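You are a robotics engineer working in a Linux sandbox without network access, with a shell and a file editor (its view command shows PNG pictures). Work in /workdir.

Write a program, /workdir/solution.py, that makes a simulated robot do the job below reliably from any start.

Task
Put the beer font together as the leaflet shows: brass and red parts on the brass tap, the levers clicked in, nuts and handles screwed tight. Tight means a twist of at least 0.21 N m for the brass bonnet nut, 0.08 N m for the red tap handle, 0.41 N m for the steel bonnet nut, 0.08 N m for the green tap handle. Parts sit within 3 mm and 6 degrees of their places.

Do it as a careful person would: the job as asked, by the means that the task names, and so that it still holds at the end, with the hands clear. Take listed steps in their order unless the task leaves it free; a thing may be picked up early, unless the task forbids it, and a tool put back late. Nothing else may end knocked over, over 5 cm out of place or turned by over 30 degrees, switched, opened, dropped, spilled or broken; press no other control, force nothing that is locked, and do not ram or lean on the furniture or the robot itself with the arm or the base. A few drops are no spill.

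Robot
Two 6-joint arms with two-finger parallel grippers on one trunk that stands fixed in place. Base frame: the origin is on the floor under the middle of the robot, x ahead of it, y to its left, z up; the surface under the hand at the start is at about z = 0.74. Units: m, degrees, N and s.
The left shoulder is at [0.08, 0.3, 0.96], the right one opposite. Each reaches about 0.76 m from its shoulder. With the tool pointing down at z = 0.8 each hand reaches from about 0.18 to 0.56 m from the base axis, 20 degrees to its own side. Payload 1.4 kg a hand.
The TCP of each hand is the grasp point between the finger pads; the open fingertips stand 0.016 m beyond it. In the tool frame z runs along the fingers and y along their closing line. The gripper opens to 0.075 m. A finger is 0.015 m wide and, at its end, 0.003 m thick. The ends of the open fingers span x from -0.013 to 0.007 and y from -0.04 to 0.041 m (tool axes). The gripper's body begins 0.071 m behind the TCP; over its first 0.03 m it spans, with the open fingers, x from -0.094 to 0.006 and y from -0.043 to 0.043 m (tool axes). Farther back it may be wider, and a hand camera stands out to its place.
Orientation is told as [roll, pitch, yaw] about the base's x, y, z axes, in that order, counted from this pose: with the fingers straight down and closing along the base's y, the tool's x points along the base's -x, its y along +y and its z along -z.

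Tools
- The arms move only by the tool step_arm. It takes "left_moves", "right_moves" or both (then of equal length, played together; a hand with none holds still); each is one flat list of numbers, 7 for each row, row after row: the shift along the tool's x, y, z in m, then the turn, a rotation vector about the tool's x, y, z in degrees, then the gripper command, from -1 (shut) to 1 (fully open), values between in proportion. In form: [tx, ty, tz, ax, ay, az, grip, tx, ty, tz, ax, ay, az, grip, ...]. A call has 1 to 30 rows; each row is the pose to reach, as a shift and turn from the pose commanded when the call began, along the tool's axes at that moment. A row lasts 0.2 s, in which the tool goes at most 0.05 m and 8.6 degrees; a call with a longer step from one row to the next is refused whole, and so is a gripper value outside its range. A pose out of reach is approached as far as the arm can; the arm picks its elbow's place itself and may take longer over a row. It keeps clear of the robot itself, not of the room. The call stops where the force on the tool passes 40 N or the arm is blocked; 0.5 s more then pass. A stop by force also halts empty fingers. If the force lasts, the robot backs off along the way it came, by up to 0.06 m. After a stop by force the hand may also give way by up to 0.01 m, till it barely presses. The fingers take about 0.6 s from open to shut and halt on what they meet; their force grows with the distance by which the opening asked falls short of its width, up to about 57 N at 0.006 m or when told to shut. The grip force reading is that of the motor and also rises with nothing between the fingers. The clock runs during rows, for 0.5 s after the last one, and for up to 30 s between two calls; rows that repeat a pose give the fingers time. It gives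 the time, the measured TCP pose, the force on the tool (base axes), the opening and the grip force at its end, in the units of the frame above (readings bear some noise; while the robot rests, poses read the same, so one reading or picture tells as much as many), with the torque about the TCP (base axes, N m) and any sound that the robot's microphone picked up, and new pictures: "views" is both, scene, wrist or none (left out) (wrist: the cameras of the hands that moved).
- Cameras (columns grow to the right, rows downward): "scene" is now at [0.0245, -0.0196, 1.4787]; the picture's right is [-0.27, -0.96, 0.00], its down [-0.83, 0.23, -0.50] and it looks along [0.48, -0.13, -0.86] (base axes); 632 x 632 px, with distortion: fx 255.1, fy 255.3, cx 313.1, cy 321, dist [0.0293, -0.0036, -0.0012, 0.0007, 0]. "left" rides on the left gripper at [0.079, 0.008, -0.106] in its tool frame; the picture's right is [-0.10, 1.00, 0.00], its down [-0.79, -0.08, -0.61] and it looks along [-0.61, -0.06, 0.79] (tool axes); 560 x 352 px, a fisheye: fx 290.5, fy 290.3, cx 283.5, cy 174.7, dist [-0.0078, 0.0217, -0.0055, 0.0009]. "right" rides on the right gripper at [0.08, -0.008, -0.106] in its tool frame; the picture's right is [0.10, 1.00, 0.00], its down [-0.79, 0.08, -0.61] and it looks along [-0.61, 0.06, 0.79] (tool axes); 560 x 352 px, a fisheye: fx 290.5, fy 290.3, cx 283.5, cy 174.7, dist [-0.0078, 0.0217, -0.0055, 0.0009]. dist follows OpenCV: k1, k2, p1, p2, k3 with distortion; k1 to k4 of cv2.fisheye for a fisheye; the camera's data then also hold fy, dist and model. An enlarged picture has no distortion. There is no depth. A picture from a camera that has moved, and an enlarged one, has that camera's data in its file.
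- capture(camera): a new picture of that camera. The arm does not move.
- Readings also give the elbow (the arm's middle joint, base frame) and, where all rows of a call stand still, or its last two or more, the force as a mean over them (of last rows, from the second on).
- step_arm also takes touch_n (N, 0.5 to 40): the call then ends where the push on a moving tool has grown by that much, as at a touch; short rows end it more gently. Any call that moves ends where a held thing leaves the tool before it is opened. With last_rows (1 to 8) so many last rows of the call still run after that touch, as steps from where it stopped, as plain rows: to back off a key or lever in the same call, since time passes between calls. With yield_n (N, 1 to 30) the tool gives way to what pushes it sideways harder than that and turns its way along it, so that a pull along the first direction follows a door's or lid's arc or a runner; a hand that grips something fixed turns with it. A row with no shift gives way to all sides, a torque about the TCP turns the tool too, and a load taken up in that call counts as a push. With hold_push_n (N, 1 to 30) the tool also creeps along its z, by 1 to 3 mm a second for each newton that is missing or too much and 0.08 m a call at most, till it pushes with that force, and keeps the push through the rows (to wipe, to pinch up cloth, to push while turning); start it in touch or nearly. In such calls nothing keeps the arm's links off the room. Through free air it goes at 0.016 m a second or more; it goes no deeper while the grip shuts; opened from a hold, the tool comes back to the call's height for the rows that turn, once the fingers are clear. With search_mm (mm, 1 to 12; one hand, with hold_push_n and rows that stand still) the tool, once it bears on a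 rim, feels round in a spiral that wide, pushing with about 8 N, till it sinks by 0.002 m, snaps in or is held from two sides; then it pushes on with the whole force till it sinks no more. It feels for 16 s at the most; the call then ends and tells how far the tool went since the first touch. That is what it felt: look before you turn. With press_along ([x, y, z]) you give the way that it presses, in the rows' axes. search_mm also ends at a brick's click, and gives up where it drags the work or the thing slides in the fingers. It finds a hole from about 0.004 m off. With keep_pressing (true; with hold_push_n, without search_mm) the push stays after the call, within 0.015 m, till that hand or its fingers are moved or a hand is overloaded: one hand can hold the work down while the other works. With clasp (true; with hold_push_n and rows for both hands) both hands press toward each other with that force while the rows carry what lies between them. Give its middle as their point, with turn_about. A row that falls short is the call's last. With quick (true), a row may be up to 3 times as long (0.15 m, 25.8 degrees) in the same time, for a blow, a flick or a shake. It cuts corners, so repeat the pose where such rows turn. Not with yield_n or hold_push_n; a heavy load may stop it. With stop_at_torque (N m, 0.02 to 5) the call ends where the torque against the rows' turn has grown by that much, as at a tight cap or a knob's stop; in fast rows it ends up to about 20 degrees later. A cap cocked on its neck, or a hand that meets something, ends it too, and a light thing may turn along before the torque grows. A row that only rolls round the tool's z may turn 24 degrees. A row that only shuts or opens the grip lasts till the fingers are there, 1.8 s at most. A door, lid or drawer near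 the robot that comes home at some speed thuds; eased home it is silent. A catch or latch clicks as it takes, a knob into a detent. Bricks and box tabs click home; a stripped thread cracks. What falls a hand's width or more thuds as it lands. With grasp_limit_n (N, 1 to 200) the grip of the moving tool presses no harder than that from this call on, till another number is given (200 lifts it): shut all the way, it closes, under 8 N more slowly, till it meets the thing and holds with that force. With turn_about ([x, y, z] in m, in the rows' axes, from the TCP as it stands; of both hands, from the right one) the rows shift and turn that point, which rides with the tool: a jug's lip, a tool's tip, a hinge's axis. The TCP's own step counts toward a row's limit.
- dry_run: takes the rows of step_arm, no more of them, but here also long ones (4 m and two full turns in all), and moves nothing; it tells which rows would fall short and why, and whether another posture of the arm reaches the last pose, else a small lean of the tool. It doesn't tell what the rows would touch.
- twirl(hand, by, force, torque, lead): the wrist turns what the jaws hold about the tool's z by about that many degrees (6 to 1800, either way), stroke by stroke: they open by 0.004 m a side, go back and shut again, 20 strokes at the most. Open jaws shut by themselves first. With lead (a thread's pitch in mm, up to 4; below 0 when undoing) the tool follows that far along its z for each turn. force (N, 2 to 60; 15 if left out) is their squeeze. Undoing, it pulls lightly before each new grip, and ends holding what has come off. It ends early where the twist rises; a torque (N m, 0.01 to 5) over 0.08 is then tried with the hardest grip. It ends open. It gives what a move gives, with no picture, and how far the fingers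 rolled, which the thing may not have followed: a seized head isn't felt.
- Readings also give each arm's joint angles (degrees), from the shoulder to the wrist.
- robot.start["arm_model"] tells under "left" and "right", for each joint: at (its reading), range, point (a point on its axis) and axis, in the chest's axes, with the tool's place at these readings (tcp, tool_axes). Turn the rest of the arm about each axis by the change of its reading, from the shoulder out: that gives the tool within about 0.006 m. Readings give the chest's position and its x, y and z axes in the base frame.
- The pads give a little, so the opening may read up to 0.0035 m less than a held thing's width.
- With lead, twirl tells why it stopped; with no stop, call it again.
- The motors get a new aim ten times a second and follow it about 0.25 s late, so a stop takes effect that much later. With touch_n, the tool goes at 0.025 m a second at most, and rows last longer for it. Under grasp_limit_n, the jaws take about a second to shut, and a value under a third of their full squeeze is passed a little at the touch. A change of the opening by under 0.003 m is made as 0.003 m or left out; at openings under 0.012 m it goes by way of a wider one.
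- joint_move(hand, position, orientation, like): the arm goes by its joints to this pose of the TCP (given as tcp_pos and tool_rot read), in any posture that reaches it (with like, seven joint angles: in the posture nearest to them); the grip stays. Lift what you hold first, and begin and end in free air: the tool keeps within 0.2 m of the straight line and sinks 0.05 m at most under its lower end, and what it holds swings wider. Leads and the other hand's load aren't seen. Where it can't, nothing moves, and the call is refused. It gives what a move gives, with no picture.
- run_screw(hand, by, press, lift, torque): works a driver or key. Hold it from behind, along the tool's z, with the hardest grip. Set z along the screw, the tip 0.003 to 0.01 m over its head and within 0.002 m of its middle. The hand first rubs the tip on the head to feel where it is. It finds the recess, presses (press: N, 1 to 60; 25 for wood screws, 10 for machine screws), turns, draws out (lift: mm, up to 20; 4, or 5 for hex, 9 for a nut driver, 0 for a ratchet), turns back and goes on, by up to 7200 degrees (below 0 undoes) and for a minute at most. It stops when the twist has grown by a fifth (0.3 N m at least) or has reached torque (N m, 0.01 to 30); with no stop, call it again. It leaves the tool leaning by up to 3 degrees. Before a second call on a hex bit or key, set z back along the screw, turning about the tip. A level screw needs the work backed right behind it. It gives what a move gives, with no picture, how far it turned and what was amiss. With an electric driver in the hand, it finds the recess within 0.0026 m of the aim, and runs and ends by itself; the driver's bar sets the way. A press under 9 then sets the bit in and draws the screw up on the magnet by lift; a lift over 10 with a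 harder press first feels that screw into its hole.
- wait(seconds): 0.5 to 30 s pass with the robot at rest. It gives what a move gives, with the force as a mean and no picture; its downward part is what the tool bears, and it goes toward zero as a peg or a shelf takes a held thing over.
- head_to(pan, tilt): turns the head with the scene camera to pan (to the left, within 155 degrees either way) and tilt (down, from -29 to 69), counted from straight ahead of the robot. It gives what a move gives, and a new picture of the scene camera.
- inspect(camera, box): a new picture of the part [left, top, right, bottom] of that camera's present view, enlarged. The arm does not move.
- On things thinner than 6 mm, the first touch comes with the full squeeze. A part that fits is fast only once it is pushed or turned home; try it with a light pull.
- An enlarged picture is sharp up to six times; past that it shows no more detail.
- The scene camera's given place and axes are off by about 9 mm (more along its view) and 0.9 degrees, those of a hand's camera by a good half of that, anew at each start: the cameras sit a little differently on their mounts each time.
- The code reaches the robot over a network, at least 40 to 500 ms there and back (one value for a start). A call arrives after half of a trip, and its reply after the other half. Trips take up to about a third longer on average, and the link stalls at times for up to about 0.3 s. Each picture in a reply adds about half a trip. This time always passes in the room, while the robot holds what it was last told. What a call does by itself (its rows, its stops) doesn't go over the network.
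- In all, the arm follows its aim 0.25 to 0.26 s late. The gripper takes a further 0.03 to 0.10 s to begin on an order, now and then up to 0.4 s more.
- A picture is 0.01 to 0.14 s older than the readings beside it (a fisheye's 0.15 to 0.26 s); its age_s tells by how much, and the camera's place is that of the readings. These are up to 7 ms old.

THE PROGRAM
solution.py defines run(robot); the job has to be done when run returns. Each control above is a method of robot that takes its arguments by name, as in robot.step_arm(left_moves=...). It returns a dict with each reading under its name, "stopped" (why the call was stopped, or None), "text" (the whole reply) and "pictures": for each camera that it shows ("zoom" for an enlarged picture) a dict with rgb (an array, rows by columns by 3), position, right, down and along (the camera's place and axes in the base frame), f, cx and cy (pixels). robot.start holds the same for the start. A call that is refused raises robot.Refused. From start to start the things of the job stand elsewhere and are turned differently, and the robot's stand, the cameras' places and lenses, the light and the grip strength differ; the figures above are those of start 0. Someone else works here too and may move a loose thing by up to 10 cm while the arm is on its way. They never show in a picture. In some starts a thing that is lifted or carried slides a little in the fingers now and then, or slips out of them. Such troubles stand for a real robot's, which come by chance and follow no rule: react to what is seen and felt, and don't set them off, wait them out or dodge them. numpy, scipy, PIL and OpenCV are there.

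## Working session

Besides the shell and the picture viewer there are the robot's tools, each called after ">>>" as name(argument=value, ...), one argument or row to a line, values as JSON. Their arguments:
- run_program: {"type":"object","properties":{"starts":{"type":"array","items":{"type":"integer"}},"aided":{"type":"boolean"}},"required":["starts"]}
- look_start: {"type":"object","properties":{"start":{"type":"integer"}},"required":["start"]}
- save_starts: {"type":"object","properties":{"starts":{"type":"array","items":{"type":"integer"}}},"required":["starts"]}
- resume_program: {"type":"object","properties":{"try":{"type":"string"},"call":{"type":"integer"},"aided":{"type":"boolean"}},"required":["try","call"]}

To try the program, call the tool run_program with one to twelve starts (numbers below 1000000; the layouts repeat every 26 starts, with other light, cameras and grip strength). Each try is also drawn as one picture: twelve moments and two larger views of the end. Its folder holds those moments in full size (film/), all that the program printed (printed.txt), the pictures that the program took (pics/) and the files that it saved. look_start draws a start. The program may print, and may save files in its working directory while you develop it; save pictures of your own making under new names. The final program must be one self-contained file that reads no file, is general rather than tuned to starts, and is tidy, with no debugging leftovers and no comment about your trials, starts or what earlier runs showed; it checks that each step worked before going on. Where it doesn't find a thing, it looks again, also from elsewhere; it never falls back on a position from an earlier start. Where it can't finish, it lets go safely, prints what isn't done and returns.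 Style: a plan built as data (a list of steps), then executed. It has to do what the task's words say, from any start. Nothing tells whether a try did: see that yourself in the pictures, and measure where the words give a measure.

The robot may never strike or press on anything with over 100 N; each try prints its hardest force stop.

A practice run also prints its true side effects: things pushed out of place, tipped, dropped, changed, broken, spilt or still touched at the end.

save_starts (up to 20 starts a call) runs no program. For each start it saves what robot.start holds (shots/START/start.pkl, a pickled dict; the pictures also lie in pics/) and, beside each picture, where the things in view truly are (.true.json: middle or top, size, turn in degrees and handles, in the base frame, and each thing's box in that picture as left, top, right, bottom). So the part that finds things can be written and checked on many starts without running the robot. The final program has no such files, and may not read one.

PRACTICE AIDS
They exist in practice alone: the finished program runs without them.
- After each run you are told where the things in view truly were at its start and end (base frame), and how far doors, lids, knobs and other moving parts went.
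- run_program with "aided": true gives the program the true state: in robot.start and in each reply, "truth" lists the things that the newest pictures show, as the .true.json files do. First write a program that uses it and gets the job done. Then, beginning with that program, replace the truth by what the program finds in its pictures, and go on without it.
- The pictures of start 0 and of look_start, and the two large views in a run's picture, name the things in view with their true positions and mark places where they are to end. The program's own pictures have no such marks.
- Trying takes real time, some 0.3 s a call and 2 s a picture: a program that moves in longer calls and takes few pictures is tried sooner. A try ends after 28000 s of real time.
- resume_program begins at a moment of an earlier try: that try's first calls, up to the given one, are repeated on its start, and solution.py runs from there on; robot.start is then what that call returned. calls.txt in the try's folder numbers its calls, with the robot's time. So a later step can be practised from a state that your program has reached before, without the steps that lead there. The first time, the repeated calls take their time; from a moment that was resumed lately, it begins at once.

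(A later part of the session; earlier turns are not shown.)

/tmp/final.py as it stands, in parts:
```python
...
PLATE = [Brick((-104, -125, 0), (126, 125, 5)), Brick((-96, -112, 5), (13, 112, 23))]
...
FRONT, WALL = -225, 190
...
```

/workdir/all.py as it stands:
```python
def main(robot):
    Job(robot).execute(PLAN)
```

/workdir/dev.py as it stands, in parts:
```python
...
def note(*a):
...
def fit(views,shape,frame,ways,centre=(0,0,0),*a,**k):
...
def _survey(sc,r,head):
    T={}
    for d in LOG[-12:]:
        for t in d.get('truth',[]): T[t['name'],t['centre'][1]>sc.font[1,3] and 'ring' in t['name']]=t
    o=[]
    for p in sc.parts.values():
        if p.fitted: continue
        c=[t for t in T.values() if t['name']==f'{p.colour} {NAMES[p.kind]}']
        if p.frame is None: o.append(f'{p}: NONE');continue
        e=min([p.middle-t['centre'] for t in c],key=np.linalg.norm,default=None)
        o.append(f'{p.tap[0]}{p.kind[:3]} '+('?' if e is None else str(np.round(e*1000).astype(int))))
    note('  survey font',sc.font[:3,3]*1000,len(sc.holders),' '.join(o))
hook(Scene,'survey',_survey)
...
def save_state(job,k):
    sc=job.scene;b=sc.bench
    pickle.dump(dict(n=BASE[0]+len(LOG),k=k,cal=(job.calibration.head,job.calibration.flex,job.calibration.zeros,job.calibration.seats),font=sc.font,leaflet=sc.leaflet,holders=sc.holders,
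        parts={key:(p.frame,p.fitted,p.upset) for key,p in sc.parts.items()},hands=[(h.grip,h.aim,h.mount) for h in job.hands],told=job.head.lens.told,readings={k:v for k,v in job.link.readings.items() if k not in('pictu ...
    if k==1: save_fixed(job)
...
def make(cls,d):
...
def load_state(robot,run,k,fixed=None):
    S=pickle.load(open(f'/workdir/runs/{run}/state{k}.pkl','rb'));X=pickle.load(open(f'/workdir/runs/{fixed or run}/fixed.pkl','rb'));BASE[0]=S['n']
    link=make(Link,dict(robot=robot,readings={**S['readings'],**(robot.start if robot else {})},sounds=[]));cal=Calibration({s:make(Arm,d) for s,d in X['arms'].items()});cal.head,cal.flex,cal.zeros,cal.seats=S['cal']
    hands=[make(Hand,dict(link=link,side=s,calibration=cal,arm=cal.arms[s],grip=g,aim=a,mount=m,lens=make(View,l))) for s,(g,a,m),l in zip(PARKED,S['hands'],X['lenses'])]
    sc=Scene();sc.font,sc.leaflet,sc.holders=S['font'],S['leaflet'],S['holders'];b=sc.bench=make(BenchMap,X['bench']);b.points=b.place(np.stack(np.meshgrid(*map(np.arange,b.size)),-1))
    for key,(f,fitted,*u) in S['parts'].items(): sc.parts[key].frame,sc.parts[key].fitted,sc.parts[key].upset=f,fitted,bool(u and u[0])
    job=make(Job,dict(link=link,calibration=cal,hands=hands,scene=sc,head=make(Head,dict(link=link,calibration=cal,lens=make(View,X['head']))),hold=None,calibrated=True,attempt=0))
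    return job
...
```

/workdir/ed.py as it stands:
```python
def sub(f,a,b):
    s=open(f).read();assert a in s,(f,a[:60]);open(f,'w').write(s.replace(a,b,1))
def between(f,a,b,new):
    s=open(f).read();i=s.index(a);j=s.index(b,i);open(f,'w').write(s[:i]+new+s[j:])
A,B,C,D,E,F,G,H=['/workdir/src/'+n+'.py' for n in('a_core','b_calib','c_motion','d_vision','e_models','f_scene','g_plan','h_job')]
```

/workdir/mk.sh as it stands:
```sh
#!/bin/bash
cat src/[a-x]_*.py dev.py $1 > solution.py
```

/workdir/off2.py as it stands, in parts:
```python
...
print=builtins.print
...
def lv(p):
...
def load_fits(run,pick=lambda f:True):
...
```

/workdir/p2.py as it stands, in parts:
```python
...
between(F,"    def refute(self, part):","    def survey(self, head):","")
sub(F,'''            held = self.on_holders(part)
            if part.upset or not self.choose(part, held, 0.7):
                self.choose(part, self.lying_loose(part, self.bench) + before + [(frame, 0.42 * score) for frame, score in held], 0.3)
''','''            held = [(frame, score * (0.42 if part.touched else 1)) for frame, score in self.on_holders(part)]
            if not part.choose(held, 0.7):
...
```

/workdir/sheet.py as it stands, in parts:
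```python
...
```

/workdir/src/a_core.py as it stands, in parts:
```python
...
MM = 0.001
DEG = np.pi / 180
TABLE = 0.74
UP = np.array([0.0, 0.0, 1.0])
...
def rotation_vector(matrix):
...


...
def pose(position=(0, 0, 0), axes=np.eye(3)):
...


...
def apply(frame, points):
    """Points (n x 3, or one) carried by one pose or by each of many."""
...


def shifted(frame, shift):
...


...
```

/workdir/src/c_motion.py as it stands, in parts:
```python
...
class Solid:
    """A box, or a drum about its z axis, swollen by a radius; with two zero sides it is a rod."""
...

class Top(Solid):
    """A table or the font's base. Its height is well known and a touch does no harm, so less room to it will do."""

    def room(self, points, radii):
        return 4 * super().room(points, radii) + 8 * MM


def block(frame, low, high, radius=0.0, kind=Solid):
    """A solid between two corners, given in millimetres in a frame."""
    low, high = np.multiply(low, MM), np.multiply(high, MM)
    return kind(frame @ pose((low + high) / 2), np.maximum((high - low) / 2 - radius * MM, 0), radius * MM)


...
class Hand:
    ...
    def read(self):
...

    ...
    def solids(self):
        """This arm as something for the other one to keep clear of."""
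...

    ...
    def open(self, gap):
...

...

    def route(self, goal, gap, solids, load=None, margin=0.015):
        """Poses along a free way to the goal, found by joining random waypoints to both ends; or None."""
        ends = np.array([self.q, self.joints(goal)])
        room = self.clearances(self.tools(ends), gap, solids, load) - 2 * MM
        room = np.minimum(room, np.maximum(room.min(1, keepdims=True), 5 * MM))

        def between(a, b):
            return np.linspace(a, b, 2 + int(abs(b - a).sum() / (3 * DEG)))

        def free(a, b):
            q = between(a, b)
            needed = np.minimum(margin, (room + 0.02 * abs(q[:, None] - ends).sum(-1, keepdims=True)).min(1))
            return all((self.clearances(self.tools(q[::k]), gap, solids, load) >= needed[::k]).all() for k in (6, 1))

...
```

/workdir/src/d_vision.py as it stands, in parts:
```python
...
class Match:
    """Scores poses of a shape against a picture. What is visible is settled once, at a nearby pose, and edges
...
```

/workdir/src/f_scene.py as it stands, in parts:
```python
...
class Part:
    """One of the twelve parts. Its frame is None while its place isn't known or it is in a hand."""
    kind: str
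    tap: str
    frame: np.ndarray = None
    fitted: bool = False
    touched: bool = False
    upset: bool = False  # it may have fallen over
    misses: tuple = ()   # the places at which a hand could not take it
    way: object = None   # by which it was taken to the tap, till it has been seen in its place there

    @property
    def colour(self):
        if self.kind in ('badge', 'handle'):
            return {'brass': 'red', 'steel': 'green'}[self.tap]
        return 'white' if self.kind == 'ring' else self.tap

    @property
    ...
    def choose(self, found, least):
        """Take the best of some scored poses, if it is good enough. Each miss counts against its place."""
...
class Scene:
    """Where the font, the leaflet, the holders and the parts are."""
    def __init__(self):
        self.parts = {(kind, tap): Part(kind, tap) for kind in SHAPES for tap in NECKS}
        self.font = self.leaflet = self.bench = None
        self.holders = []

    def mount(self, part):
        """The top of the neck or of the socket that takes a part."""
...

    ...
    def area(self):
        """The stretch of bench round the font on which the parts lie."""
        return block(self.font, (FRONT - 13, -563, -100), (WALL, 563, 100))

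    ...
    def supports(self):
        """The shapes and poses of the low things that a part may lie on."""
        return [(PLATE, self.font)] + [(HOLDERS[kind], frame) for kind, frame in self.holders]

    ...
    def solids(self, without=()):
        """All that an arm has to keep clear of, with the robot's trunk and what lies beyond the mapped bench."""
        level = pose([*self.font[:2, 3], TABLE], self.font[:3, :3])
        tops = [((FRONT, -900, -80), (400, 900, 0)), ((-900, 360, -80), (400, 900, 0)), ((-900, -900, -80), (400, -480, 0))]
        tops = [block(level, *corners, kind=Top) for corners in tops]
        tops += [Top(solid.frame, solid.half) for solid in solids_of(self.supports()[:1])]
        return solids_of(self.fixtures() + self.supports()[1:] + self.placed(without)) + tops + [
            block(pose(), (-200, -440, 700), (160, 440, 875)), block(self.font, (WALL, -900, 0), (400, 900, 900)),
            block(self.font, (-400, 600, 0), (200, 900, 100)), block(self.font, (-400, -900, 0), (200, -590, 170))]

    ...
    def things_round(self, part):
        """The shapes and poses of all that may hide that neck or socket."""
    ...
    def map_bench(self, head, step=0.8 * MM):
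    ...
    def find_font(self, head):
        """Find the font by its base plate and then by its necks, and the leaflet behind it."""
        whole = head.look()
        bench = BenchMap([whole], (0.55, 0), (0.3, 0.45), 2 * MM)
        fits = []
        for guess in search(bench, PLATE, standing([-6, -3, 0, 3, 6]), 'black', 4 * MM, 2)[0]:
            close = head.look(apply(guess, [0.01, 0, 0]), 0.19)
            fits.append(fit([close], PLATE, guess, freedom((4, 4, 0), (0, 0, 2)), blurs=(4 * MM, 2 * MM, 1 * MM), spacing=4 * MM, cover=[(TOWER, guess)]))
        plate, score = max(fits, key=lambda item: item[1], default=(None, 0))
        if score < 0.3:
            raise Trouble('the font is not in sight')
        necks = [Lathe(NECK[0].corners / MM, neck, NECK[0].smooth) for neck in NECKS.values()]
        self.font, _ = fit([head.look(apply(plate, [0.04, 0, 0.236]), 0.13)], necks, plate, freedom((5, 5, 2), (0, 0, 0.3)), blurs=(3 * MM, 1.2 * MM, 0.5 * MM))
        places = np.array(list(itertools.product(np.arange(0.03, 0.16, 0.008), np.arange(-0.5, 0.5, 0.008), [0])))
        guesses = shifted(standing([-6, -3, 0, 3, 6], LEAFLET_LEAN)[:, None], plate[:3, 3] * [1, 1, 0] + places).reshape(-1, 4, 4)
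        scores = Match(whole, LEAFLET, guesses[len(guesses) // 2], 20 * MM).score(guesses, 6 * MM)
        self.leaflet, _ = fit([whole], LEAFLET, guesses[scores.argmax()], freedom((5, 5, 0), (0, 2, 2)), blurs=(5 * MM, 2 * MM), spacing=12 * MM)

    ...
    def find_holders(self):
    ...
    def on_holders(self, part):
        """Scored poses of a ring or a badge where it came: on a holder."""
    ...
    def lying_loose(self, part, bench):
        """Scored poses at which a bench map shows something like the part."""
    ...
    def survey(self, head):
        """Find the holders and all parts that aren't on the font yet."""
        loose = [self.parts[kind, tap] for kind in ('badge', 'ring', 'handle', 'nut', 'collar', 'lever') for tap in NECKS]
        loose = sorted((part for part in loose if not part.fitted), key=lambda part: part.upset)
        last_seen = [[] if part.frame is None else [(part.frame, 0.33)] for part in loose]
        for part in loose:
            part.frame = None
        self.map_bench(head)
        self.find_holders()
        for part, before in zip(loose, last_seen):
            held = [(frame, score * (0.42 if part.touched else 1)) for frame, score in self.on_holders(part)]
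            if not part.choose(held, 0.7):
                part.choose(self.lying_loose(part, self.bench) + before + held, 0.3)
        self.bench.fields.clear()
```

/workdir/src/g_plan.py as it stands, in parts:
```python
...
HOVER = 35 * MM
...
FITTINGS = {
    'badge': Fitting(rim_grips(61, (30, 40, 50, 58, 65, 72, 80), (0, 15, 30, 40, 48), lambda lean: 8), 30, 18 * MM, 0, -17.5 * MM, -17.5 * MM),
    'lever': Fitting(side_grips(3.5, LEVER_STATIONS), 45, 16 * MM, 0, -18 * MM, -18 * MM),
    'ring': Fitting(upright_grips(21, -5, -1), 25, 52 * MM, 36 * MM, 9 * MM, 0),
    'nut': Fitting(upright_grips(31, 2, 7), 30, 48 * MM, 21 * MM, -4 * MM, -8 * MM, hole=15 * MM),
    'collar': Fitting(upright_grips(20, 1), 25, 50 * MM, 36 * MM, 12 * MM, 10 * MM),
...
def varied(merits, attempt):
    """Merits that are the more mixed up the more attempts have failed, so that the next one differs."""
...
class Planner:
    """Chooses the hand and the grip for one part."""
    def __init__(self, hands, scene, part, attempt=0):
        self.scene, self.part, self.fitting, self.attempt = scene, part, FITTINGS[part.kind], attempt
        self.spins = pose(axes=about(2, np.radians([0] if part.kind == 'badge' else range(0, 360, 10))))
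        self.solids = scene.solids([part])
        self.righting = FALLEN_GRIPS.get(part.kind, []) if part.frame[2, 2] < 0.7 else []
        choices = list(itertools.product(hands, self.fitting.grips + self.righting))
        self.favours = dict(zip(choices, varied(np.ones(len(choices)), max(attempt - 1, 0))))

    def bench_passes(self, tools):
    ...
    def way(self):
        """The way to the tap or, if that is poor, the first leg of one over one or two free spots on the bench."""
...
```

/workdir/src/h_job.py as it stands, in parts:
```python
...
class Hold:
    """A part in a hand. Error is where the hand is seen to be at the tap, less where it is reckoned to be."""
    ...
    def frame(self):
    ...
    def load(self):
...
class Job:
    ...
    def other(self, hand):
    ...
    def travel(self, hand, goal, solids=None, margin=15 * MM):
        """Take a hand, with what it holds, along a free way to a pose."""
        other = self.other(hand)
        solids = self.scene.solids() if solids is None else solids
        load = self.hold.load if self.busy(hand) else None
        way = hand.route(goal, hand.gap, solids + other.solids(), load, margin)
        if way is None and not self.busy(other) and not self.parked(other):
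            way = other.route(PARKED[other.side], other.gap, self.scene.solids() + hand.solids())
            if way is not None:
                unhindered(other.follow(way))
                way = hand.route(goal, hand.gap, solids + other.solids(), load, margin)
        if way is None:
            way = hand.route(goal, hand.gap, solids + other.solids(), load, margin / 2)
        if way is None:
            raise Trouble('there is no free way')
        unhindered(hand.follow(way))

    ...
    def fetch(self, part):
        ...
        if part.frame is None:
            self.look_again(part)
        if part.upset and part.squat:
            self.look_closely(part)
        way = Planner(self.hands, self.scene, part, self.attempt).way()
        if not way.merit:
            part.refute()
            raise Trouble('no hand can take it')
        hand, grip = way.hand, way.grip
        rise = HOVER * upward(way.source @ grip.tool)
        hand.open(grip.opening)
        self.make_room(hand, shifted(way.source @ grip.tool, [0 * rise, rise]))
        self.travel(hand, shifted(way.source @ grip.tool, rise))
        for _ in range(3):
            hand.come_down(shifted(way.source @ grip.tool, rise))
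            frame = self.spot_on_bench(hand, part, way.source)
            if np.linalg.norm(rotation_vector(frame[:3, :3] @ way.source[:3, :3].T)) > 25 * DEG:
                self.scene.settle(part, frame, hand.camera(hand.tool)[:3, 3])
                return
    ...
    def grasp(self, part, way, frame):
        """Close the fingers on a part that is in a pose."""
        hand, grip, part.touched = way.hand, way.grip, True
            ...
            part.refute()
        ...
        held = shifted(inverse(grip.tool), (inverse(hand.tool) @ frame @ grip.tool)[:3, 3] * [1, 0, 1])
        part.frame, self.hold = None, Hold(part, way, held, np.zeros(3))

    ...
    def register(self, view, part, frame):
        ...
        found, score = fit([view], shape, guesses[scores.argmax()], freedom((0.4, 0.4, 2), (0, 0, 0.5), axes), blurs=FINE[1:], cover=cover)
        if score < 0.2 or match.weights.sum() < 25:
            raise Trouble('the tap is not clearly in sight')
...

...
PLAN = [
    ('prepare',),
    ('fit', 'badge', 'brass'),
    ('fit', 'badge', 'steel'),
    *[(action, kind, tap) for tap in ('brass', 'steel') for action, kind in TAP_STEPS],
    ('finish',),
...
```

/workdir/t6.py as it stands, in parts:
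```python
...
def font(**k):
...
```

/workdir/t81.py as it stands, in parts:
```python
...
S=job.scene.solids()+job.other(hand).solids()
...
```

```bash
cd /workdir; cat > t82.py <<'E'
exec(open('off2.py').read())
import sys
for run in sys.argv[1:]:
    job=load_state(None,run,1);sc=job.scene;out={True:[],False:[]}
    F=load_fits(run,lambda f:f['who']=='register')
    for f in F:
        part=min(sc.parts.values(),key=lambda p:np.linalg.norm((sc.mount(p)-f['P'])[:3,3]))
        m=Match(f['views'][0],f['shape'],sc.mount(part),1.5*MM,f['cover']+sc.things_round(part))
        out[part.kind=='badge'].append((m.weights.sum(),f['s'],f['n']))
    for k in out: print(run,'badge' if k else 'tap  ',len(out[k]),' '.join('%.0f/%.2f@%d'%x for x in sorted(out[k])[:5]),'| low score',' '.join('%.0f/%.2f@%d'%x for x in sorted(out[k],key=lambda x:x[1])[:2]))
E
python3 t82.py 048_start21 048_start20 048_start18 048_start17 044_start13 044_start53 044_start57 043_start14
```

```text
048_start21 badge 55 25/0.72@169 25/0.74@121 25/0.74@259 26/0.67@117 26/0.56@157 | low score 27/0.48@311 27/0.51@316
048_start21 tap   138 57/0.42@356 60/0.51@360 64/0.55@364 66/0.36@718 67/0.53@371 | low score 123/0.29@1036 118/0.32@1032
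048_start20 badge 28 27/0.64@124 27/0.61@129 27/0.60@120 27/0.53@174 27/0.55@165 | low score 27/0.53@174 27/0.54@157
048_start20 tap   140 48/0.44@534 51/0.51@193 59/0.44@542 59/0.44@546 62/0.44@538 | low score 179/0.34@840 99/0.34@623
048_start18 badge 24 26/0.57@162 26/0.61@167 26/0.61@158 26/0.64@126 26/0.62@131 | low score 27/0.51@131 27/0.53@126
048_start18 tap   136 72/0.45@842 78/0.44@846 80/0.44@200 84/0.31@842 84/0.31@847 | low score 98/0.30@838 84/0.31@842
048_start17 badge 26 27/0.67@120 27/0.66@129 27/0.66@124 28/0.54@164 28/0.50@173 | low score 28/0.48@168 28/0.49@152
048_start17 tap   148 53/0.41@580 55/0.50@210 65/0.43@584 65/0.51@218 67/0.46@306 | low score 79/0.34@598 104/0.34@617
044_start13 badge 28 26/0.63@133 26/0.61@128 26/0.59@124 26/0.62@128 27/0.53@173 | low score 28/0.48@169 29/0.49@165
044_start13 tap   116 56/0.40@530 63/0.49@534 64/0.46@538 74/0.45@542 74/0.36@612 | low score 183/0.30@794 190/0.31@786
044_start53 badge 24 26/0.66@130 27/0.54@130 27/0.56@135 27/0.55@126 27/0.77@134 | low score 27/0.54@130 27/0.55@126
044_start53 tap   126 67/0.38@554 68/0.35@546 69/0.40@613 70/0.39@542 70/0.39@538 | low score 105/0.33@714 121/0.34@745
044_start57 badge 22 26/0.59@128 26/0.84@132 27/0.44@159 27/0.47@163 27/0.57@168 | low score 27/0.44@159 27/0.47@163
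044_start57 tap   134 39/0.52@419 55/0.21@586 63/0.47@189 64/0.43@197 67/0.41@193 | low score 55/0.21@586 100/0.34@686
043_start14 badge 24 25/0.66@122 26/0.59@118 26/0.76@126 27/0.62@169 27/0.65@160 | low score 28/0.49@164 27/0.53@122
043_start14 tap   146 52/0.44@549 65/0.45@553 67/0.44@557 67/0.46@561 68/0.39@648 | low score 82/0.34@572 80/0.36@565
```

```bash
cd /workdir; grep -h "survey font" runs/048_start20/notes.txt | head -1; python3 sheet.py 045_start20 4 300 n 394 395 396 397 398 399 400 401 489 492 481 402; python3 - <<'E'
import json,numpy as np
for n in (385,410,417,420,445,453,457,481,489,492):
    d=json.load(open(f'/workdir/runs/045_start20/pics/{n}_zoom.json'));a=np.array(d['along']);print(n,np.round(d['position'],3),'heading %.0f'%np.degrees(np.arctan2(a[1],a[0])),'slope %.0f'%np.degrees(np.arcsin(-a[2])))
E
```

```text
[93]   survey font [533.   -5.  743.6] 4 bbad [ 14 -15   0] sbad [ -4 -16   0] blev [  8 -10   0] slev [ -4 -13   0] brin [ 16 -10   0] srin [ -4 -11   0] bnut [ 19 -14   0] snut [ 4 -8  0] bcol [  6 -11   0] scol [  1 -11   0] bhan [ 16 -11  -1] shan [  4 -15  -3]
385 [0.313 0.105 0.822] heading -40 slope 14
410 [ 0.288 -0.074  0.876] heading 36 slope 39
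417 [0.345 0.141 0.823] heading -60 slope 14
420 [0.344 0.135 0.823] heading -60 slope 14
445 [ 0.293 -0.077  0.872] heading 36 slope 40
453 [0.344 0.142 0.822] heading -60 slope 14
457 [0.344 0.135 0.822] heading -60 slope 14
481 [ 0.294 -0.076  0.871] heading 36 slope 40
489 [0.305 0.115 0.789] heading -40 slope 1
492 [0.305 0.107 0.79 ] heading -40 slope 1
```

View /workdir/pics/a.png

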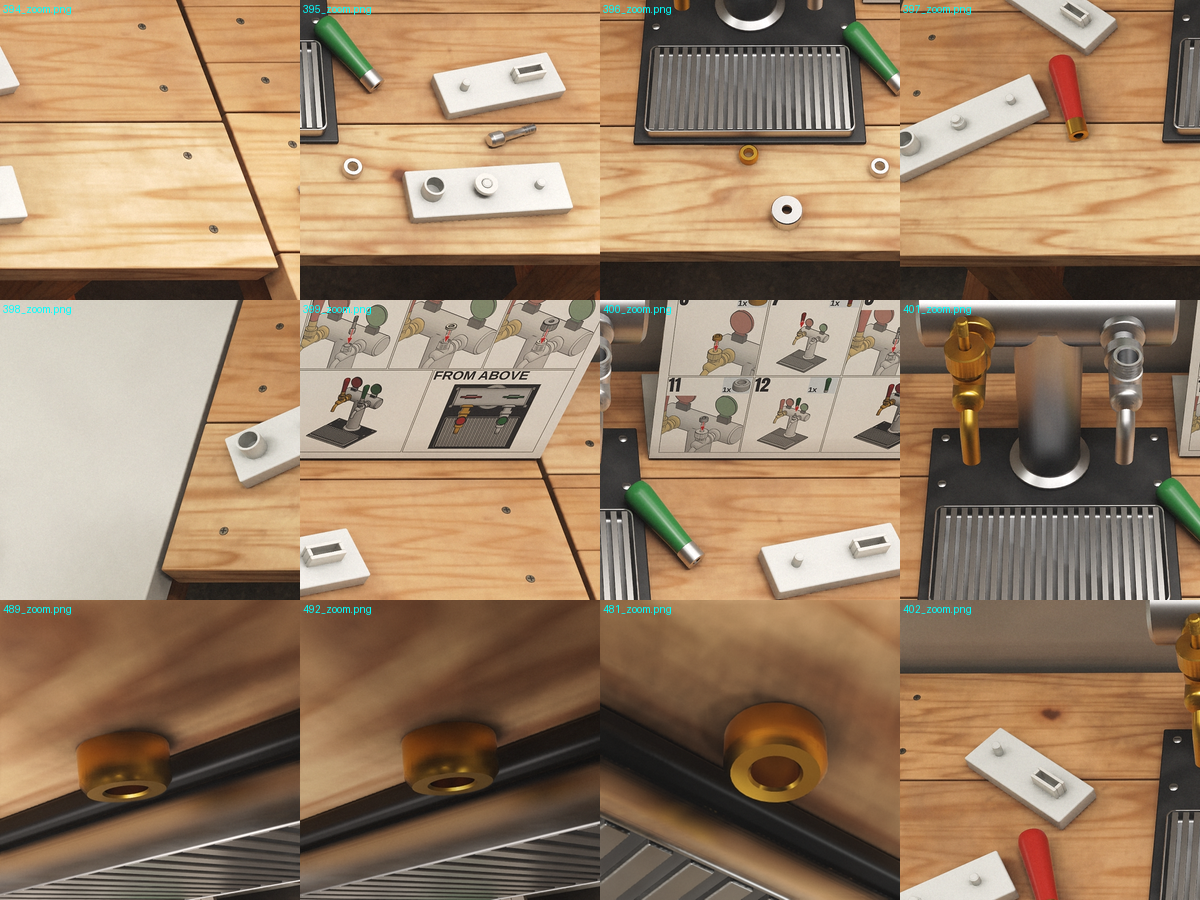

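```bash
cd /workdir; python3 - <<'E'
import json,numpy as np,glob
for p in sorted(glob.glob('/workdir/runs/048_start20/pics/3[789]?_zoom.json')):
    d=json.load(open(p));a=np.array(d['along']);print(p[-13:],np.round(d['position'],3),'heading %.0f'%np.degrees(np.arctan2(a[1],a[0])),'slope %.0f'%np.degrees(np.arcsin(-a[2])))
E
grep -h "survey font" runs/04[348]*/notes.txt | awk '$1<"[100]" && length($1)==4' | cut -c1-60; grep -h calibration runs/048_start20/notes.txt; cat src/b_calib.py
```

```text
[79]   calibration rms 0.29 18 head [-2.5 -9.8  7.2  0.3  0.7  1.7] [ 1.7 -3.2 -4.4 -0.2 -0.4  0.6] [-3.   0.9 -2.3 -0.   0.1 -1.1]


# ---------------------------------------------------------------------------------------------- calibration

CAMERA_SLACK = np.array([3 * MM, 3 * MM, 5 * MM, 0.3 * DEG, 0.3 * DEG, 0.3 * DEG])
HEAD_SLACK = 1.8 * CAMERA_SLACK
JOINT_SLACK = 3 * DEG
FLEX = np.array([0, 0.005, 0.02, 0.13, 0.12, 0])
FLEX_SLACK = np.array([1e-6, 0.01, 0.025, 0.05, 0.05, 1e-6])
GEAR_PLAY = np.radians([0.1, 0.08, 0.06, 0.1, 0.25, 0.15])


class BenchMap(View):
    """Pictures from one place laid flat on the bench, as if taken straight down: x grows upward, y to the left."""

    def __init__(self, views, middle, half, step, area=None):
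        self.head, self.step, self.high = views[0].frame, step, np.add(middle[:2], half)
        rows, columns = 4 * (np.array(half) / step / 2).astype(int)
        self.points = self.place(np.stack(np.meshgrid(np.arange(columns), np.arange(rows)), -1)).astype(np.float32)
        total, weight = np.zeros((rows, columns, 3), np.float32), np.zeros((rows, columns, 1), np.float32)
        for view in views:
            pixels = cv2.resize(view.project(cv2.resize(self.points, None, fx=0.25, fy=0.25)).astype(np.float32), (columns, rows))
            to_border = np.minimum(pixels, view.size - 1 - pixels).min(-1, keepdims=True)
            share = np.clip(to_border, 0, 20) * (view.focal[0] / 1000) ** 4
            smooth = cv2.GaussianBlur(view.rgb, (0, 0), 0.5 * step * view.focal[0])
            total += cv2.remap(smooth, pixels, None, cv2.INTER_LINEAR) * share
            weight += share
        eye, coarse = self.head[:3, 3], self.points[::4, ::4]
        blocked = screened(views[0].screens, coarse.reshape(-1, 3), eye).reshape(coarse.shape[:2])
        if area is not None:
            blocked |= area.distance(coarse) > 0
        self.seen = cv2.erode(np.float32(weight[..., 0] > 0) * np.kron(~blocked, np.ones((4, 4), np.float32)), np.ones((9, 9), np.uint8))
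        cy, cx = (self.high - eye[:2]) / step
        super().__init__(dict(rgb=total / np.maximum(weight, 1e-9), f=(eye[2] - TABLE) / step, cx=cx, cy=cy,
                              position=eye, right=(0, -1, 0), down=(-1, 0, 0), along=(0, 0, -1)))

    def place(self, pixels):
        flat = self.high - self.step * np.asarray(pixels)[..., ::-1]
        return np.concatenate([flat, np.full_like(flat[..., :1], TABLE)], -1)


def grain(rgb):
    grey = np.log(rgb.astype(np.float32).mean(-1) + 10)
    return cv2.GaussianBlur(grey, (0, 0), 1.0) - cv2.GaussianBlur(grey, (0, 0), 6)


def looks_like_wood(rgb):
    red, green, blue = np.moveaxis(rgb.astype(np.float32) + 1, -1, 0)
    return (red > 45) & (red > 1.25 * blue) & (green > 0.45 * red) & (green < red)


def match_grain(bench, view, radius, frame):
    """Pixels of a hand camera's picture and the places on the bench map that show the same wood."""
    offset = bench.points - frame[:3, 3]
    near = (offset @ frame[:3, 2] > 0.03) & (np.linalg.norm(offset, axis=-1) < 0.5)
    pixels = np.full(near.shape + (2,), -10, np.float32)
    pixels[near] = view.project(bench.points[near], frame)
    flat = cv2.remap(view.rgb, pixels, None, cv2.INTER_LINEAR)
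    half, pitch = (24, 16) if radius > 10 else (16, 14)
    clean = cv2.blur(looks_like_wood(flat).astype(np.float32), (2 * half + 9, 2 * half + 9)) > 0.96
    mine, theirs = grain(flat), cv2.copyMakeBorder(grain(bench.rgb), *[radius] * 4, cv2.BORDER_CONSTANT)
    seen, places = [], []
    for row, column in half + pitch * np.argwhere(clean[half:-half:pitch, half:-half:pitch]):
        patch = mine[row - half:row + half + 1, column - half:column + half + 1]
        window = theirs[row - half:row + half + 2 * radius + 1, column - half:column + half + 2 * radius + 1]
        score = cv2.matchTemplate(window, patch, cv2.TM_CCOEFF_NORMED)
        _, best, _, (i, j) = cv2.minMaxLoc(score)
        if best > 0.55 and 0 < i < 2 * radius and 0 < j < 2 * radius:
            seen.append(pixels[row, column])
            places.append([column - radius + i + summit(score[j, i - 1:i + 2]), row - radius + j + summit(score[j - 1:j + 2, i])])
    return np.reshape(seen, (-1, 2)), bench.place(np.reshape(places, (-1, 2)))


def summit(three):
    """Where the parabola through three evenly spaced values peaks, counted from the middle one."""
    before, middle, after = np.moveaxis(three, -1, 0)
    return np.clip(0.5 * (before - after) / np.minimum(before + after - 2 * middle, -1e-9), -0.5, 0.5)


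def sight_bench(bench, view):
    """Matches between a hand camera's picture and the bench map that agree on one camera pose, or None."""
    change, slack = np.zeros(6), np.array([0.02] * 3 + [0.08] * 3)

    def misses(x):
        return np.r_[(view.project(places, view.frame @ small_pose(x)) - seen).ravel(), x / slack]

    for radius, scales in ((36, (12, 4)), (9, (1.5,)), (4, (0.7,))):
        seen, places = match_grain(bench, view, radius, view.frame @ small_pose(change))
        if len(seen) < 15:
            return None
        for scale in scales:
            fit = least_squares(misses, change, loss='cauchy', f_scale=scale, x_scale=slack)
            change = fit.x
    good = np.flatnonzero(np.linalg.norm(fit.fun[:-6].reshape(-1, 2), axis=1) < 1.0)
    if len(good) < max(30, 0.5 * len(seen)):
        return None
    good = good[np.linspace(0, len(good) - 1, min(len(good), 70)).astype(int)]
    return seen[good], unit(places[good] - bench.position) @ bench.head[:3, :3]


class Calibration:
    """What is wrong in the readings: the joints' zeros, their give under the hand's weight, and the cameras' seats."""

    def __init__(self, arms):
        self.arms = arms
        self.head, self.flex = np.zeros(6), FLEX
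        self.zeros = {side: np.zeros(6) for side in arms}
        self.seats = {side: np.zeros(6) for side in arms}
        self.sights, self.tips = [], {}

    def error(self, side, q):
        """By how much the joints stand off their readings."""
        return self.zeros[side] + self.flex * self.arms[side].levers(q)

    def correction(self, side, q):
        """The pose that takes what rides on the hand from where it is read to where it is."""
        arm = self.arms[side]
        return arm.forward(q + self.error(side, q)) @ inverse(arm.forward(q))

    def fit(self, head_told):
        """Adjust all to the sights of the bench and to where each camera sees the tool's point.

        Returns the root mean square miss in pixels.
        """
        sides = list(self.arms)
        slack = np.concatenate([HEAD_SLACK, FLEX_SLACK] + [np.r_[[JOINT_SLACK] * 6, CAMERA_SLACK]] * 2 + [GEAR_PLAY] * len(self.sights))
        fixed = [(self.arms[side].levers(q), inverse(self.arms[side].forward(q)) @ view.told) for side, q, view, _, _ in self.sights]

        def misses(x):
            self.head, flex, *rest = (x * slack).reshape(-1, 6)
            self.flex = FLEX + flex
            self.zeros, self.seats = dict(zip(sides, rest[0:4:2])), dict(zip(sides, rest[1:4:2]))
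            head, out = head_told @ small_pose(self.head), []
            seats = {side: small_pose(self.seats[side]) for side in sides}
            for (side, q, view, seen, rays), (levers, mount), play in zip(self.sights, fixed, rest[4:]):
                frame = self.arms[side].forward(q + self.zeros[side] + self.flex * levers + play) @ mount @ seats[side]
                places = at_height(head[:3, 3], rays @ head[:3, :3].T, TABLE)
                out.append((view.project(places, frame) - seen).ravel() / 0.6)
            out += [apply(mount @ seats[side], seen) / (0.1 * MM) for side, (mount, seen) in self.tips.items()]
            return np.concatenate(out + [x])

        start = np.concatenate([self.head, self.flex - FLEX] + [np.r_[self.zeros[s], self.seats[s]] for s in sides] + [np.zeros(6 * len(self.sights))])
        left = misses(least_squares(misses, start / slack, loss='soft_l1', f_scale=2, ftol=1e-4).x)
        return 0.6 * np.sqrt(np.mean(left[:-len(slack)] ** 2))
```

```bash
cd /workdir; for r in runs/04[348]*/ runs/03[78]*/; do echo -n "${r:5:11} "; grep -h "survey font" $r/notes.txt | head -1 | cut -c1-50; done; ls runs/048_start20/pics | grep json | cut -d_ -f1 | awk '$1>360 && $1<420' | tr '\n' ' '; ls runs/048_start20/pics | wc -l; ls runs/045_start20/pics | wc -l;  sed -n 1,20p runs/045_start20/calls.txt | tr '\n' ';'; sed -n 76,96p runs/045_start20/calls.txt | tr '\n' ';';  ls runs/045_start20/pics | grep json | cut -d_ -f1 | awk '$1<110' | tr '\n' ' '
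```

```text
043_start0/ [98]   survey font [486.7 -83.7 740.5] 4 bbad [5 5
043_start13 [94]   survey font [ 478.  -103.5  737.5] 4 bbad [
043_start14 [95]   survey font [524.8 -28.1 741.4] 4 bbad [-8 
043_start15 [93]   survey font [530.7 -92.  739.1] 4 bbad [ 3 
043_start33 [97]   survey font [587.4 -70.6 740.8] 4 bbad [ 1 
043_start35 [93]   survey font [478.2  59.5 740.5] 4 bbad [ 1 
044_start13 [93]   survey font [ 476.4 -104.   738. ] 4 bbad [
044_start53 [95]   survey font [519.8 -87.2 739.9] 4 bbad [-10
044_start54 [103]   survey font [ 524.9 -141.9  742.3] 4 bbad 
044_start55 [94]   survey font [523.5  29.7 741.6] 4 bbad [-17
044_start57 [93]   survey font [ 575.2 -137.3  742.3] 4 bbad [
044_start58 [101]   survey font [628.8  17.2 740.3] 4 bbad [-3
048_start17 [97]   survey font [522.   -8.2 739.6] 4 bbad [  6
048_start18 [94]   survey font [529.  -86.1 741.3] 4 bbad [-1 
048_start20 [93]   survey font [533.   -5.  743.6] 4 bbad [ 14
048_start21 [93]   survey font [473.7 -30.1 740.5] 4 bbad [-10
037_start1/ [92]   survey font [520.1 -86.  741.3] 4 bbad [-8 
037_start2/ [92]   survey font [ 524.7 -140.3  741.8] 4 bbad [
037_start3/ [96]   survey font [524.7  26.8 741.7] 4 bbad [-14
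037_start4/ 037_start5/ [101]   survey font [ 574.6 -138.1  740.7] 4 bbad 
037_start6/ [91]   survey font [629.4  16.7 740.5] 4 bbad [-2 
037_start7/ [92]   survey font [588.1 -71.2 740.9] 4 bbad [ 1 
037_start9/ [91]   survey font [477.8  58.8 739.3] 4 bbad [ 0 
038_start10 [92]   survey font [ 483.9 -129.2  738.3] 4 bbad [
038_start11 [95]   survey font [535.5 -65.3 742.6] 4 bbad [-2 
038_start12 [91]   survey font [533.4 -45.7 739. ] 4 bbad [ 8 
038_start4/ [107]   survey font [476.3  23.2 740.7] 4 bbad [-1
038_start7/ [95]   survey font [587.7 -72.8 740.8] 4 bbad [ 2 
038_start8/ [102]   survey font [ 528.9 -103.6  740.2] 4 bbad 
413 414 466
500
1 0.8 s joint_move;2 1.7 s joint_move;3 2.9 s step_arm;4 5.4 s step_arm;5 6.5 s step_arm;6 9.0 s step_arm;7 10.2 s head_to;8 10.6 s capture;9 11.4 s inspect;10 12.0 s inspect;11 12.6 s inspect;12 13.7 s inspect;13 14.0 s inspect;14 14.3 s inspect;15 14.6 s inspect;16 14.9 s inspect;17 15.3 s inspect;18 15.6 s inspect;19 15.9 s inspect;20 16.2 s inspect;76 123.8 s step_arm;77 125.0 s wait;78 125.2 s capture;79 131.2 s step_arm;80 139.9 s capture;81 140.9 s inspect;82 141.5 s inspect;83 142.2 s inspect;84 143.2 s inspect;85 143.5 s inspect;86 143.8 s inspect;87 144.1 s inspect;88 144.4 s inspect;89 144.7 s inspect;90 145.1 s inspect;91 145.4 s inspect;92 145.7 s inspect;93 146.0 s inspect;94 177.2 s step_arm;95 181.2 s step_arm;96 183.2 s step_arm;000 000 000 008 009 010 011 012 013 014 015 016 017 018 019 020 022 023 027 031 034 038 042 047 053 057 060 065 069 073 076 080 084 088 091 095 098 099 100 101 102 103 104 105 106 107 108 109 grep: runs/037_start4//notes.txt: No such file or directory
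```

```bash
cd /workdir; cat > t83.py <<'E'
exec(open('off2.py').read())
job=load_state(None,'048_start20',1);sc=job.scene;print('aided',sc.font[:3,3]*1000,rotation_vector(sc.font[:3,:3])/DEG,sc.parts['collar','brass'].middle*1000)
names=sorted(glob.glob('runs/045_start20/pics/*.json'))
names=[n[:-5] for n in names if 98<=int(n.split('/')[-1][:3])<=111]
print([n[-9:] for n in names])
class Fake:
    def look(s,*a):
        v=lv(names.pop(0));v.frame=job.head.frame;return v
h=Fake();sc.find_font(h);print('unaided',sc.font[:3,3]*1000,rotation_vector(sc.font[:3,:3])/DEG)
for p in sc.parts.values(): p.frame=None
Scene.survey.__closure__
sc.map_bench(h);sc.find_holders();p=sc.parts['collar','brass'];p.choose(sc.lying_loose(p,sc.bench),0.3);print(p.middle*1000)
Planner(job.hands,sc,p,0).way()
E
python3 t83.py
```

```text
aided [533.   -5.  743.6] [ 0.   0.  -1.9] [418.1   0.3 745. ]
['098_scene', '/099_zoom', '1002_zoom', '1003_zoom', '/100_zoom', '/101_zoom', '/102_zoom', '/103_zoom', '/104_zoom', '/105_zoom', '/106_zoom', '/107_zoom', '/108_zoom', '/109_zoom', '/110_zoom', '/111_zoom']
unaided [538.4 -13.5 741.1] [ 0.   0.  -1.9]
[417.8   0.9 745. ]
  way brass collar left tap m 1.09 w 20 at [417.8   0.9 745. ] take head -60 lean 47 side 0 leave head -40 lean 47 side 0
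```

```bash
cd /workdir; sed -i "s/int(n.split('\/')\[-1\]\[:3\])/int(n.split('\/')[-1].split('_')[0])/" t83.py; python3 t83.py
```

```text
aided [533.   -5.  743.6] [ 0.   0.  -1.9] [418.1   0.3 745. ]
['098_scene', '/099_zoom', '/100_zoom', '/101_zoom', '/102_zoom', '/103_zoom', '/104_zoom', '/105_zoom', '/106_zoom', '/107_zoom', '/108_zoom', '/109_zoom', '/110_zoom', '/111_zoom']
unaided [533.   -4.1 743.2] [ 0.   0.  -1.8]
[417.7   0.8 745. ]
  way brass collar left tap m 1.11 w 20 at [417.7   0.8 745. ] take head -10 lean 40 side 0 leave head -30 lean 40 side 0
```

```bash
cd /workdir; python3 - <<'E'
from ed import *
sub(H,"match.weights.sum() < 25","match.weights.sum() < 15")
between(C,"class Top(Solid):","def block(",'''class Top(Solid):
    """A table or the font's base. Its height is well known and a touch does no harm, so less room above it will do."""

    def room(self, points, radii):
        over = abs((points - self.frame[:3, 3]) @ self.frame[:3, :3]) - self.half
        return np.maximum(over[..., :2].max(-1) - radii + 2 * MM, 4 * (over[..., 2] - radii) + 8 * MM)


''')
sub(C,'''    def route(self, goal, gap, solids, load=None, margin=0.015):
        """Poses along a free way to the goal, found by joining random waypoints to both ends; or None."""
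''','''    def route(self, goal, gap, solids, load=None, margin=0.015, widening=0.02):
        """Poses along a free way to the goal, found by joining random waypoints to both ends; or None.

        From the room that there is at each end, the way has to widen by so much per radian, up to the margin.
        """
''')
sub(C,"(room + 0.02 * abs(","(room + widening * abs(")
sub(H,'''        if way is None:
            way = hand.route(goal, hand.gap, solids + other.solids(), load, margin / 2)
''','''        for widening in (20 * MM, 5 * MM):
            if way is None:
                way = hand.route(goal, hand.gap, solids + other.solids(), load, margin / 2, widening)
''')
sub(F,"self.font = self.leaflet = self.bench = None","self.plate = self.font = self.leaflet = self.bench = None")
sub(F,"return [(PLATE, self.font)] +","return [(PLATE, self.plate)] +")
sub(F,"return block(self.font, (FRONT - 13,","return block(self.plate, (FRONT - 13,")
sub(F,"        level = pose([*self.font[:2, 3], TABLE], self.font[:3, :3])\n","")
sub(F,"block(level, *corners","block(self.plate, *corners")
sub(F,"        self.font, _ = fit([head.look(apply(plate","        self.plate = plate\n        self.font, _ = fit([head.look(apply(plate")
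sub(F,'''            held = [(frame, score * (0.42 if part.touched else 1)) for frame, score in self.on_holders(part)]
''','''            held = self.on_holders(part)
            if part.touched and all(np.linalg.norm((frame - last)[:3, 3]) > 12 * MM for frame, _ in held for last, _ in before):
                held = [(frame, 0.42 * score) for frame, score in held]
''')
sub(F,"    way: object = None ","    tried: tuple = ()    # the pairs of a hand and a grip that set out for it in vain\n    way: object = None ")
sub(G,'''        self.favours = dict(zip(choices, varied(np.ones(len(choices)), max(attempt - 1, 0))))
''','''        favours = np.array([0.6 ** part.tried.count(choice) for choice in choices])
        self.favours = dict(zip(choices, varied(favours, max(attempt - 1, 0))))
''')
sub(H,"        hand, grip = way.hand, way.grip\n        rise = HOVER","        hand, grip = way.hand, way.grip\n        part.tried += ((hand, grip),)\n        rise = HOVER")
sub(H,"        part.frame, self.hold = None, Hold(part, way, held, np.zeros(3))","        part.frame, part.tried, self.hold = None, (), Hold(part, way, held, np.zeros(3))")
s=open('dev.py').read()
s=s.replace("font=sc.font,leaflet","plate=sc.plate,font=sc.font,leaflet").replace("b=sc.bench=make(BenchMap","sc.plate=S.get('plate',pose([*sc.font[:2,3],TABLE],sc.font[:3,:3]));b=sc.bench=make(BenchMap")
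s=s.replace("note('  survey font',sc.font[:3,3]*1000,","note('  survey font',sc.font[:3,3]*1000,(sc.plate-sc.font)[:2,3]*1000,")
open('dev.py','w').write(s)
E
python3 t83.py; cat >> t81.py <<'E'
for m,w in ((7.5,10),(7.5,5)):
    t=time.time();r=hand.route(goal,grip.opening,S,None,m*MM,w*MM);print(m,w,r is not None and len(r),time.time()-t)
part.tried=((hand,grip),);way=Planner(job.hands,job.scene,part,1).way()
E
python3 t81.py; cat t66.py
```

```text
aided [533.   -5.  743.6] [ 0.   0.  -1.9] [418.1   0.3 745. ]
['098_scene', '/099_zoom', '/100_zoom', '/101_zoom', '/102_zoom', '/103_zoom', '/104_zoom', '/105_zoom', '/106_zoom', '/107_zoom', '/108_zoom', '/109_zoom', '/110_zoom', '/111_zoom']
unaided [533.   -4.1 743.2] [ 0.   0.  -1.8]
[417.7   0.8 745. ]
  way brass collar left tap m 1.11 w 20 at [417.7   0.8 745. ] take head -0 lean 40 side 0 leave head -30 lean 40 side 0
  way brass nut left tap m 0.29 w 31 at [654.2  62.3 749. ] take head -50 lean 47 side 0 leave head -30 lean 47 side 0
q now [ 12.8   9.1 139.2 -59.9  43.2   0.4] goal [ 17.7  66.6  53.4  16.3  67.1 -23.5] slack 19.42238508831594 limits [[-148.  -88.    2.  -88.    2. -118.]
 [ 173.  118.  175.   88.  178.  118.]]
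2 3.357729933629476 (array([615. , -85.2, 946.3]), array([ 32.,  32., 108.]))
54 4.632482949984931 (array([ 824. ,  -82.9, 1191.3]), array([105., 900., 450.]))
40 19.655396499359885 (array([654.2,  62.3, 749. ]), array([16., 16.,  9.]))
0 30.0 (array([615. , -85.2, 749.8]), array([41. , 41. ,  3.5]))
4 30.0 (array([542.7, -24. , 946.1]), array([12.8, 12.8, 39.6]))
15 False 2.6443066596984863
7.5 False 2.6469314098358154
4 18 1.0065042972564697
20 [1.2] 25.935597438744864 [ 16.9  61.7  59.9  15.   66.5 -24.2]
45 [10.7] 32.58293092835615 [ 15.8  56.1  66.6  14.3  65.8 -25.1]
90 [30.] 41.757662898888945 [ 13.6  47.2  75.8  14.8  64.4 -26.9]
140 [30.] 48.906440381352205 [ 10.9  38.4  82.9  17.6  62.7 -29.2]
7.5 10 18 0.982891321182251
7.5 5 18 1.0205130577087402
  way brass nut left tap m 0.23 w 31 at [654.2  62.3 749. ] take head -40 lean 53 side 0 leave head -10 lean 53 side 0
exec(open('off2.py').read())
note=lambda *a:None
kind,tilt=sys.argv[1],int(sys.argv[2])
rng=np.random.default_rng(0)
for run in ('038_start4','038_start7','038_start12'):
    job=load_state(None,run,1);sc=job.scene
    for k in range(4):
        p=sc.parts[kind,('brass','steel')[k%2]];keep=p.frame;p.frame=None;p.upset=True
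        while True:
            f=shifted(rng.choice(stances(kind,[tilt])),apply(sc.font,[rng.uniform(-0.2,0.08),rng.uniform(-0.4,0.4),0])*[1,1,0])
            f=rested(kind,f,f[:3,3]+UP*99,solids_of(sc.supports()))
            if f is not None and least_distance(shifted(f,UP*0.002)[None],SKINS[kind],solids_of(sc.fixtures()+sc.placed()))[0]>0 and abs(f[2,3]-stances(kind,[tilt])[0][2,3])<0.03: break
        p.frame=f;out=[str(np.round(apply(inverse(sc.font),p.middle)*1000).astype(int))];t=time.process_time()
        for n in range(5):
            w=Planner(job.hands,sc,p).way()
            if not w.merit: out.append('NONE');break
            out.append('%s%.2f>%s'%(w.hand.side[0],w.merit,'tap' if w.to_tap else '%.0f'%np.degrees(np.arccos(w.target[2,2]))))
            if w.to_tap: break
            p.frame=w.target
        print(' '.join(out),'%.0fs'%(time.process_time()-t));p.frame=keep
```

```bash
cd /workdir; cat > t84.py <<'E'
exec(open('off2.py').read())
note=lambda *a:None
if sys.argv[1]=='old': Top.room=lambda self,p,r:4*Solid.room(self,p,r)+8*MM
runs=['043_start0','044_start53','044_start54','044_start55','038_start4','044_start57','044_start58','043_start33','038_start8','043_start35','038_start10','038_start11','038_start12','044_start13','043_start14','043_start15','048_start17','048_start18','048_start20','048_start21']
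for run in runs:
    try: job=load_state(None,run,1)
    except Exception as e: print(run,e);continue
    sc=job.scene;out=[]
    for st in PLAN:
        if st[0]!='fit': continue
        p=sc.parts[st[1:]]
        if p.frame is None: out.append('?');continue
        w=Planner(job.hands,sc,p).way()
        if w.merit<0.7: out.append('%s%s:%.2f%s'%(p.tap[0],p.kind[:3],w.merit,'' if w.to_tap else 'R'))
        p.frame,p.fitted=shifted(sc.mount(p),UP*FITTINGS[p.kind].seat),True
    print(run[4:],' '.join(out),flush=True)
E
(python3 t84.py old > o1.txt 2>&1 & python3 t84.py new > o2.txt 2>&1; wait); paste -d'\n' o1.txt o2.txt
```

```text
start0 blev:0.55R brin:0.68 bhan:0.68R srin:0.69
start0 blev:0.57R brin:0.68 bhan:0.68R srin:0.69
start53 blev:0.68R brin:0.66 srin:0.68
start53 blev:0.68R brin:0.66 srin:0.68
start54 blev:0.55 brin:0.68 srin:0.69
start54 blev:0.55 brin:0.68 srin:0.69
start55 brin:0.68 bcol:0.62 slev:0.68R srin:0.66
start55 brin:0.68 bcol:0.62 slev:0.68R srin:0.66
start4 blev:0.31R brin:0.69 slev:0.57R srin:0.68
start4 blev:0.31R brin:0.69 slev:0.57R srin:0.68
start57 blev:0.68R brin:0.66 bhan:0.48R slev:0.22R srin:0.68 shan:0.69R
start57 blev:0.68R brin:0.66 bhan:0.48R slev:0.22R srin:0.68 shan:0.69R
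start58 bbad:0.25 sbad:0.35 blev:0.64R brin:0.61 bcol:0.52 bhan:0.68R slev:0.31R srin:0.61 shan:0.69
start58 bbad:0.25 sbad:0.35 blev:0.64R brin:0.61 bcol:0.52 bhan:0.68R slev:0.29R srin:0.61 shan:0.69
start33 brin:0.63 bcol:0.52 bhan:0.68R srin:0.66
start33 brin:0.63 bcol:0.52 bhan:0.68R srin:0.66
start8 blev:0.67R brin:0.66 slev:0.48R srin:0.68
start8 blev:0.67R brin:0.66 slev:0.48R srin:0.68
start35 blev:0.27R brin:0.69 bhan:0.67R slev:0.63R srin:0.68
start35 blev:0.21R brin:0.69 bhan:0.67R slev:0.63R srin:0.68
start10 blev:0.67R brin:0.69 srin:0.69 shan:0.69R
start10 blev:0.67R brin:0.69 srin:0.69 shan:0.62R
start11 brin:0.66 bhan:0.32R slev:0.68R srin:0.68 shan:0.48R
start11 brin:0.66 bhan:0.32R slev:0.68R srin:0.68 shan:0.48R
start12 brin:0.66 slev:0.36 srin:0.68
start12 brin:0.66 slev:0.36 srin:0.68
start13 brin:0.68 bhan:0.57R srin:0.69
start13 brin:0.68 bhan:0.57R srin:0.69
start14 brin:0.66 slev:0.69 srin:0.68 scol:0.67R
start14 brin:0.66 slev:0.69 srin:0.68 scol:0.67R
start15 blev:0.60R brin:0.66 srin:0.68
start15 blev:0.60R brin:0.66 srin:0.68
start17 blev:0.68R brin:0.68 bcol:0.61 srin:0.68 scol:0.50R shan:0.62R
start17 blev:0.68R brin:0.68 bcol:0.61 srin:0.68 scol:0.50R shan:0.62R
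start18 blev:0.67R brin:0.66 bnut:0.29 bhan:0.68R slev:0.61R srin:0.68
start18 blev:0.67R brin:0.66 bnut:0.29 bhan:0.68R slev:0.61R srin:0.68
start20 brin:0.67 srin:0.68 shan:0.68R
start20 brin:0.67 srin:0.68 shan:0.68R
start21 blev:0.56R brin:0.68 slev:0.65R srin:0.69 shan:0.42R
start21 blev:0.56R brin:0.68 slev:0.65R srin:0.69 shan:0.42R
```

```bash
cd /workdir; ./mk.sh all.py; python3 lint.py; rm -rf runs/00[2-9]_* runs/037_start4 runs/039* runs/040* runs/041* runs/042*; df -h . | tail -1
```

```text
unused def run
unused local edges eye
unused local edges eye
undefined set()
2336 lines; over 120/130/140: [73, 46, 28] 171
/dev/vda        252G  6.3G   75G   8% /
```

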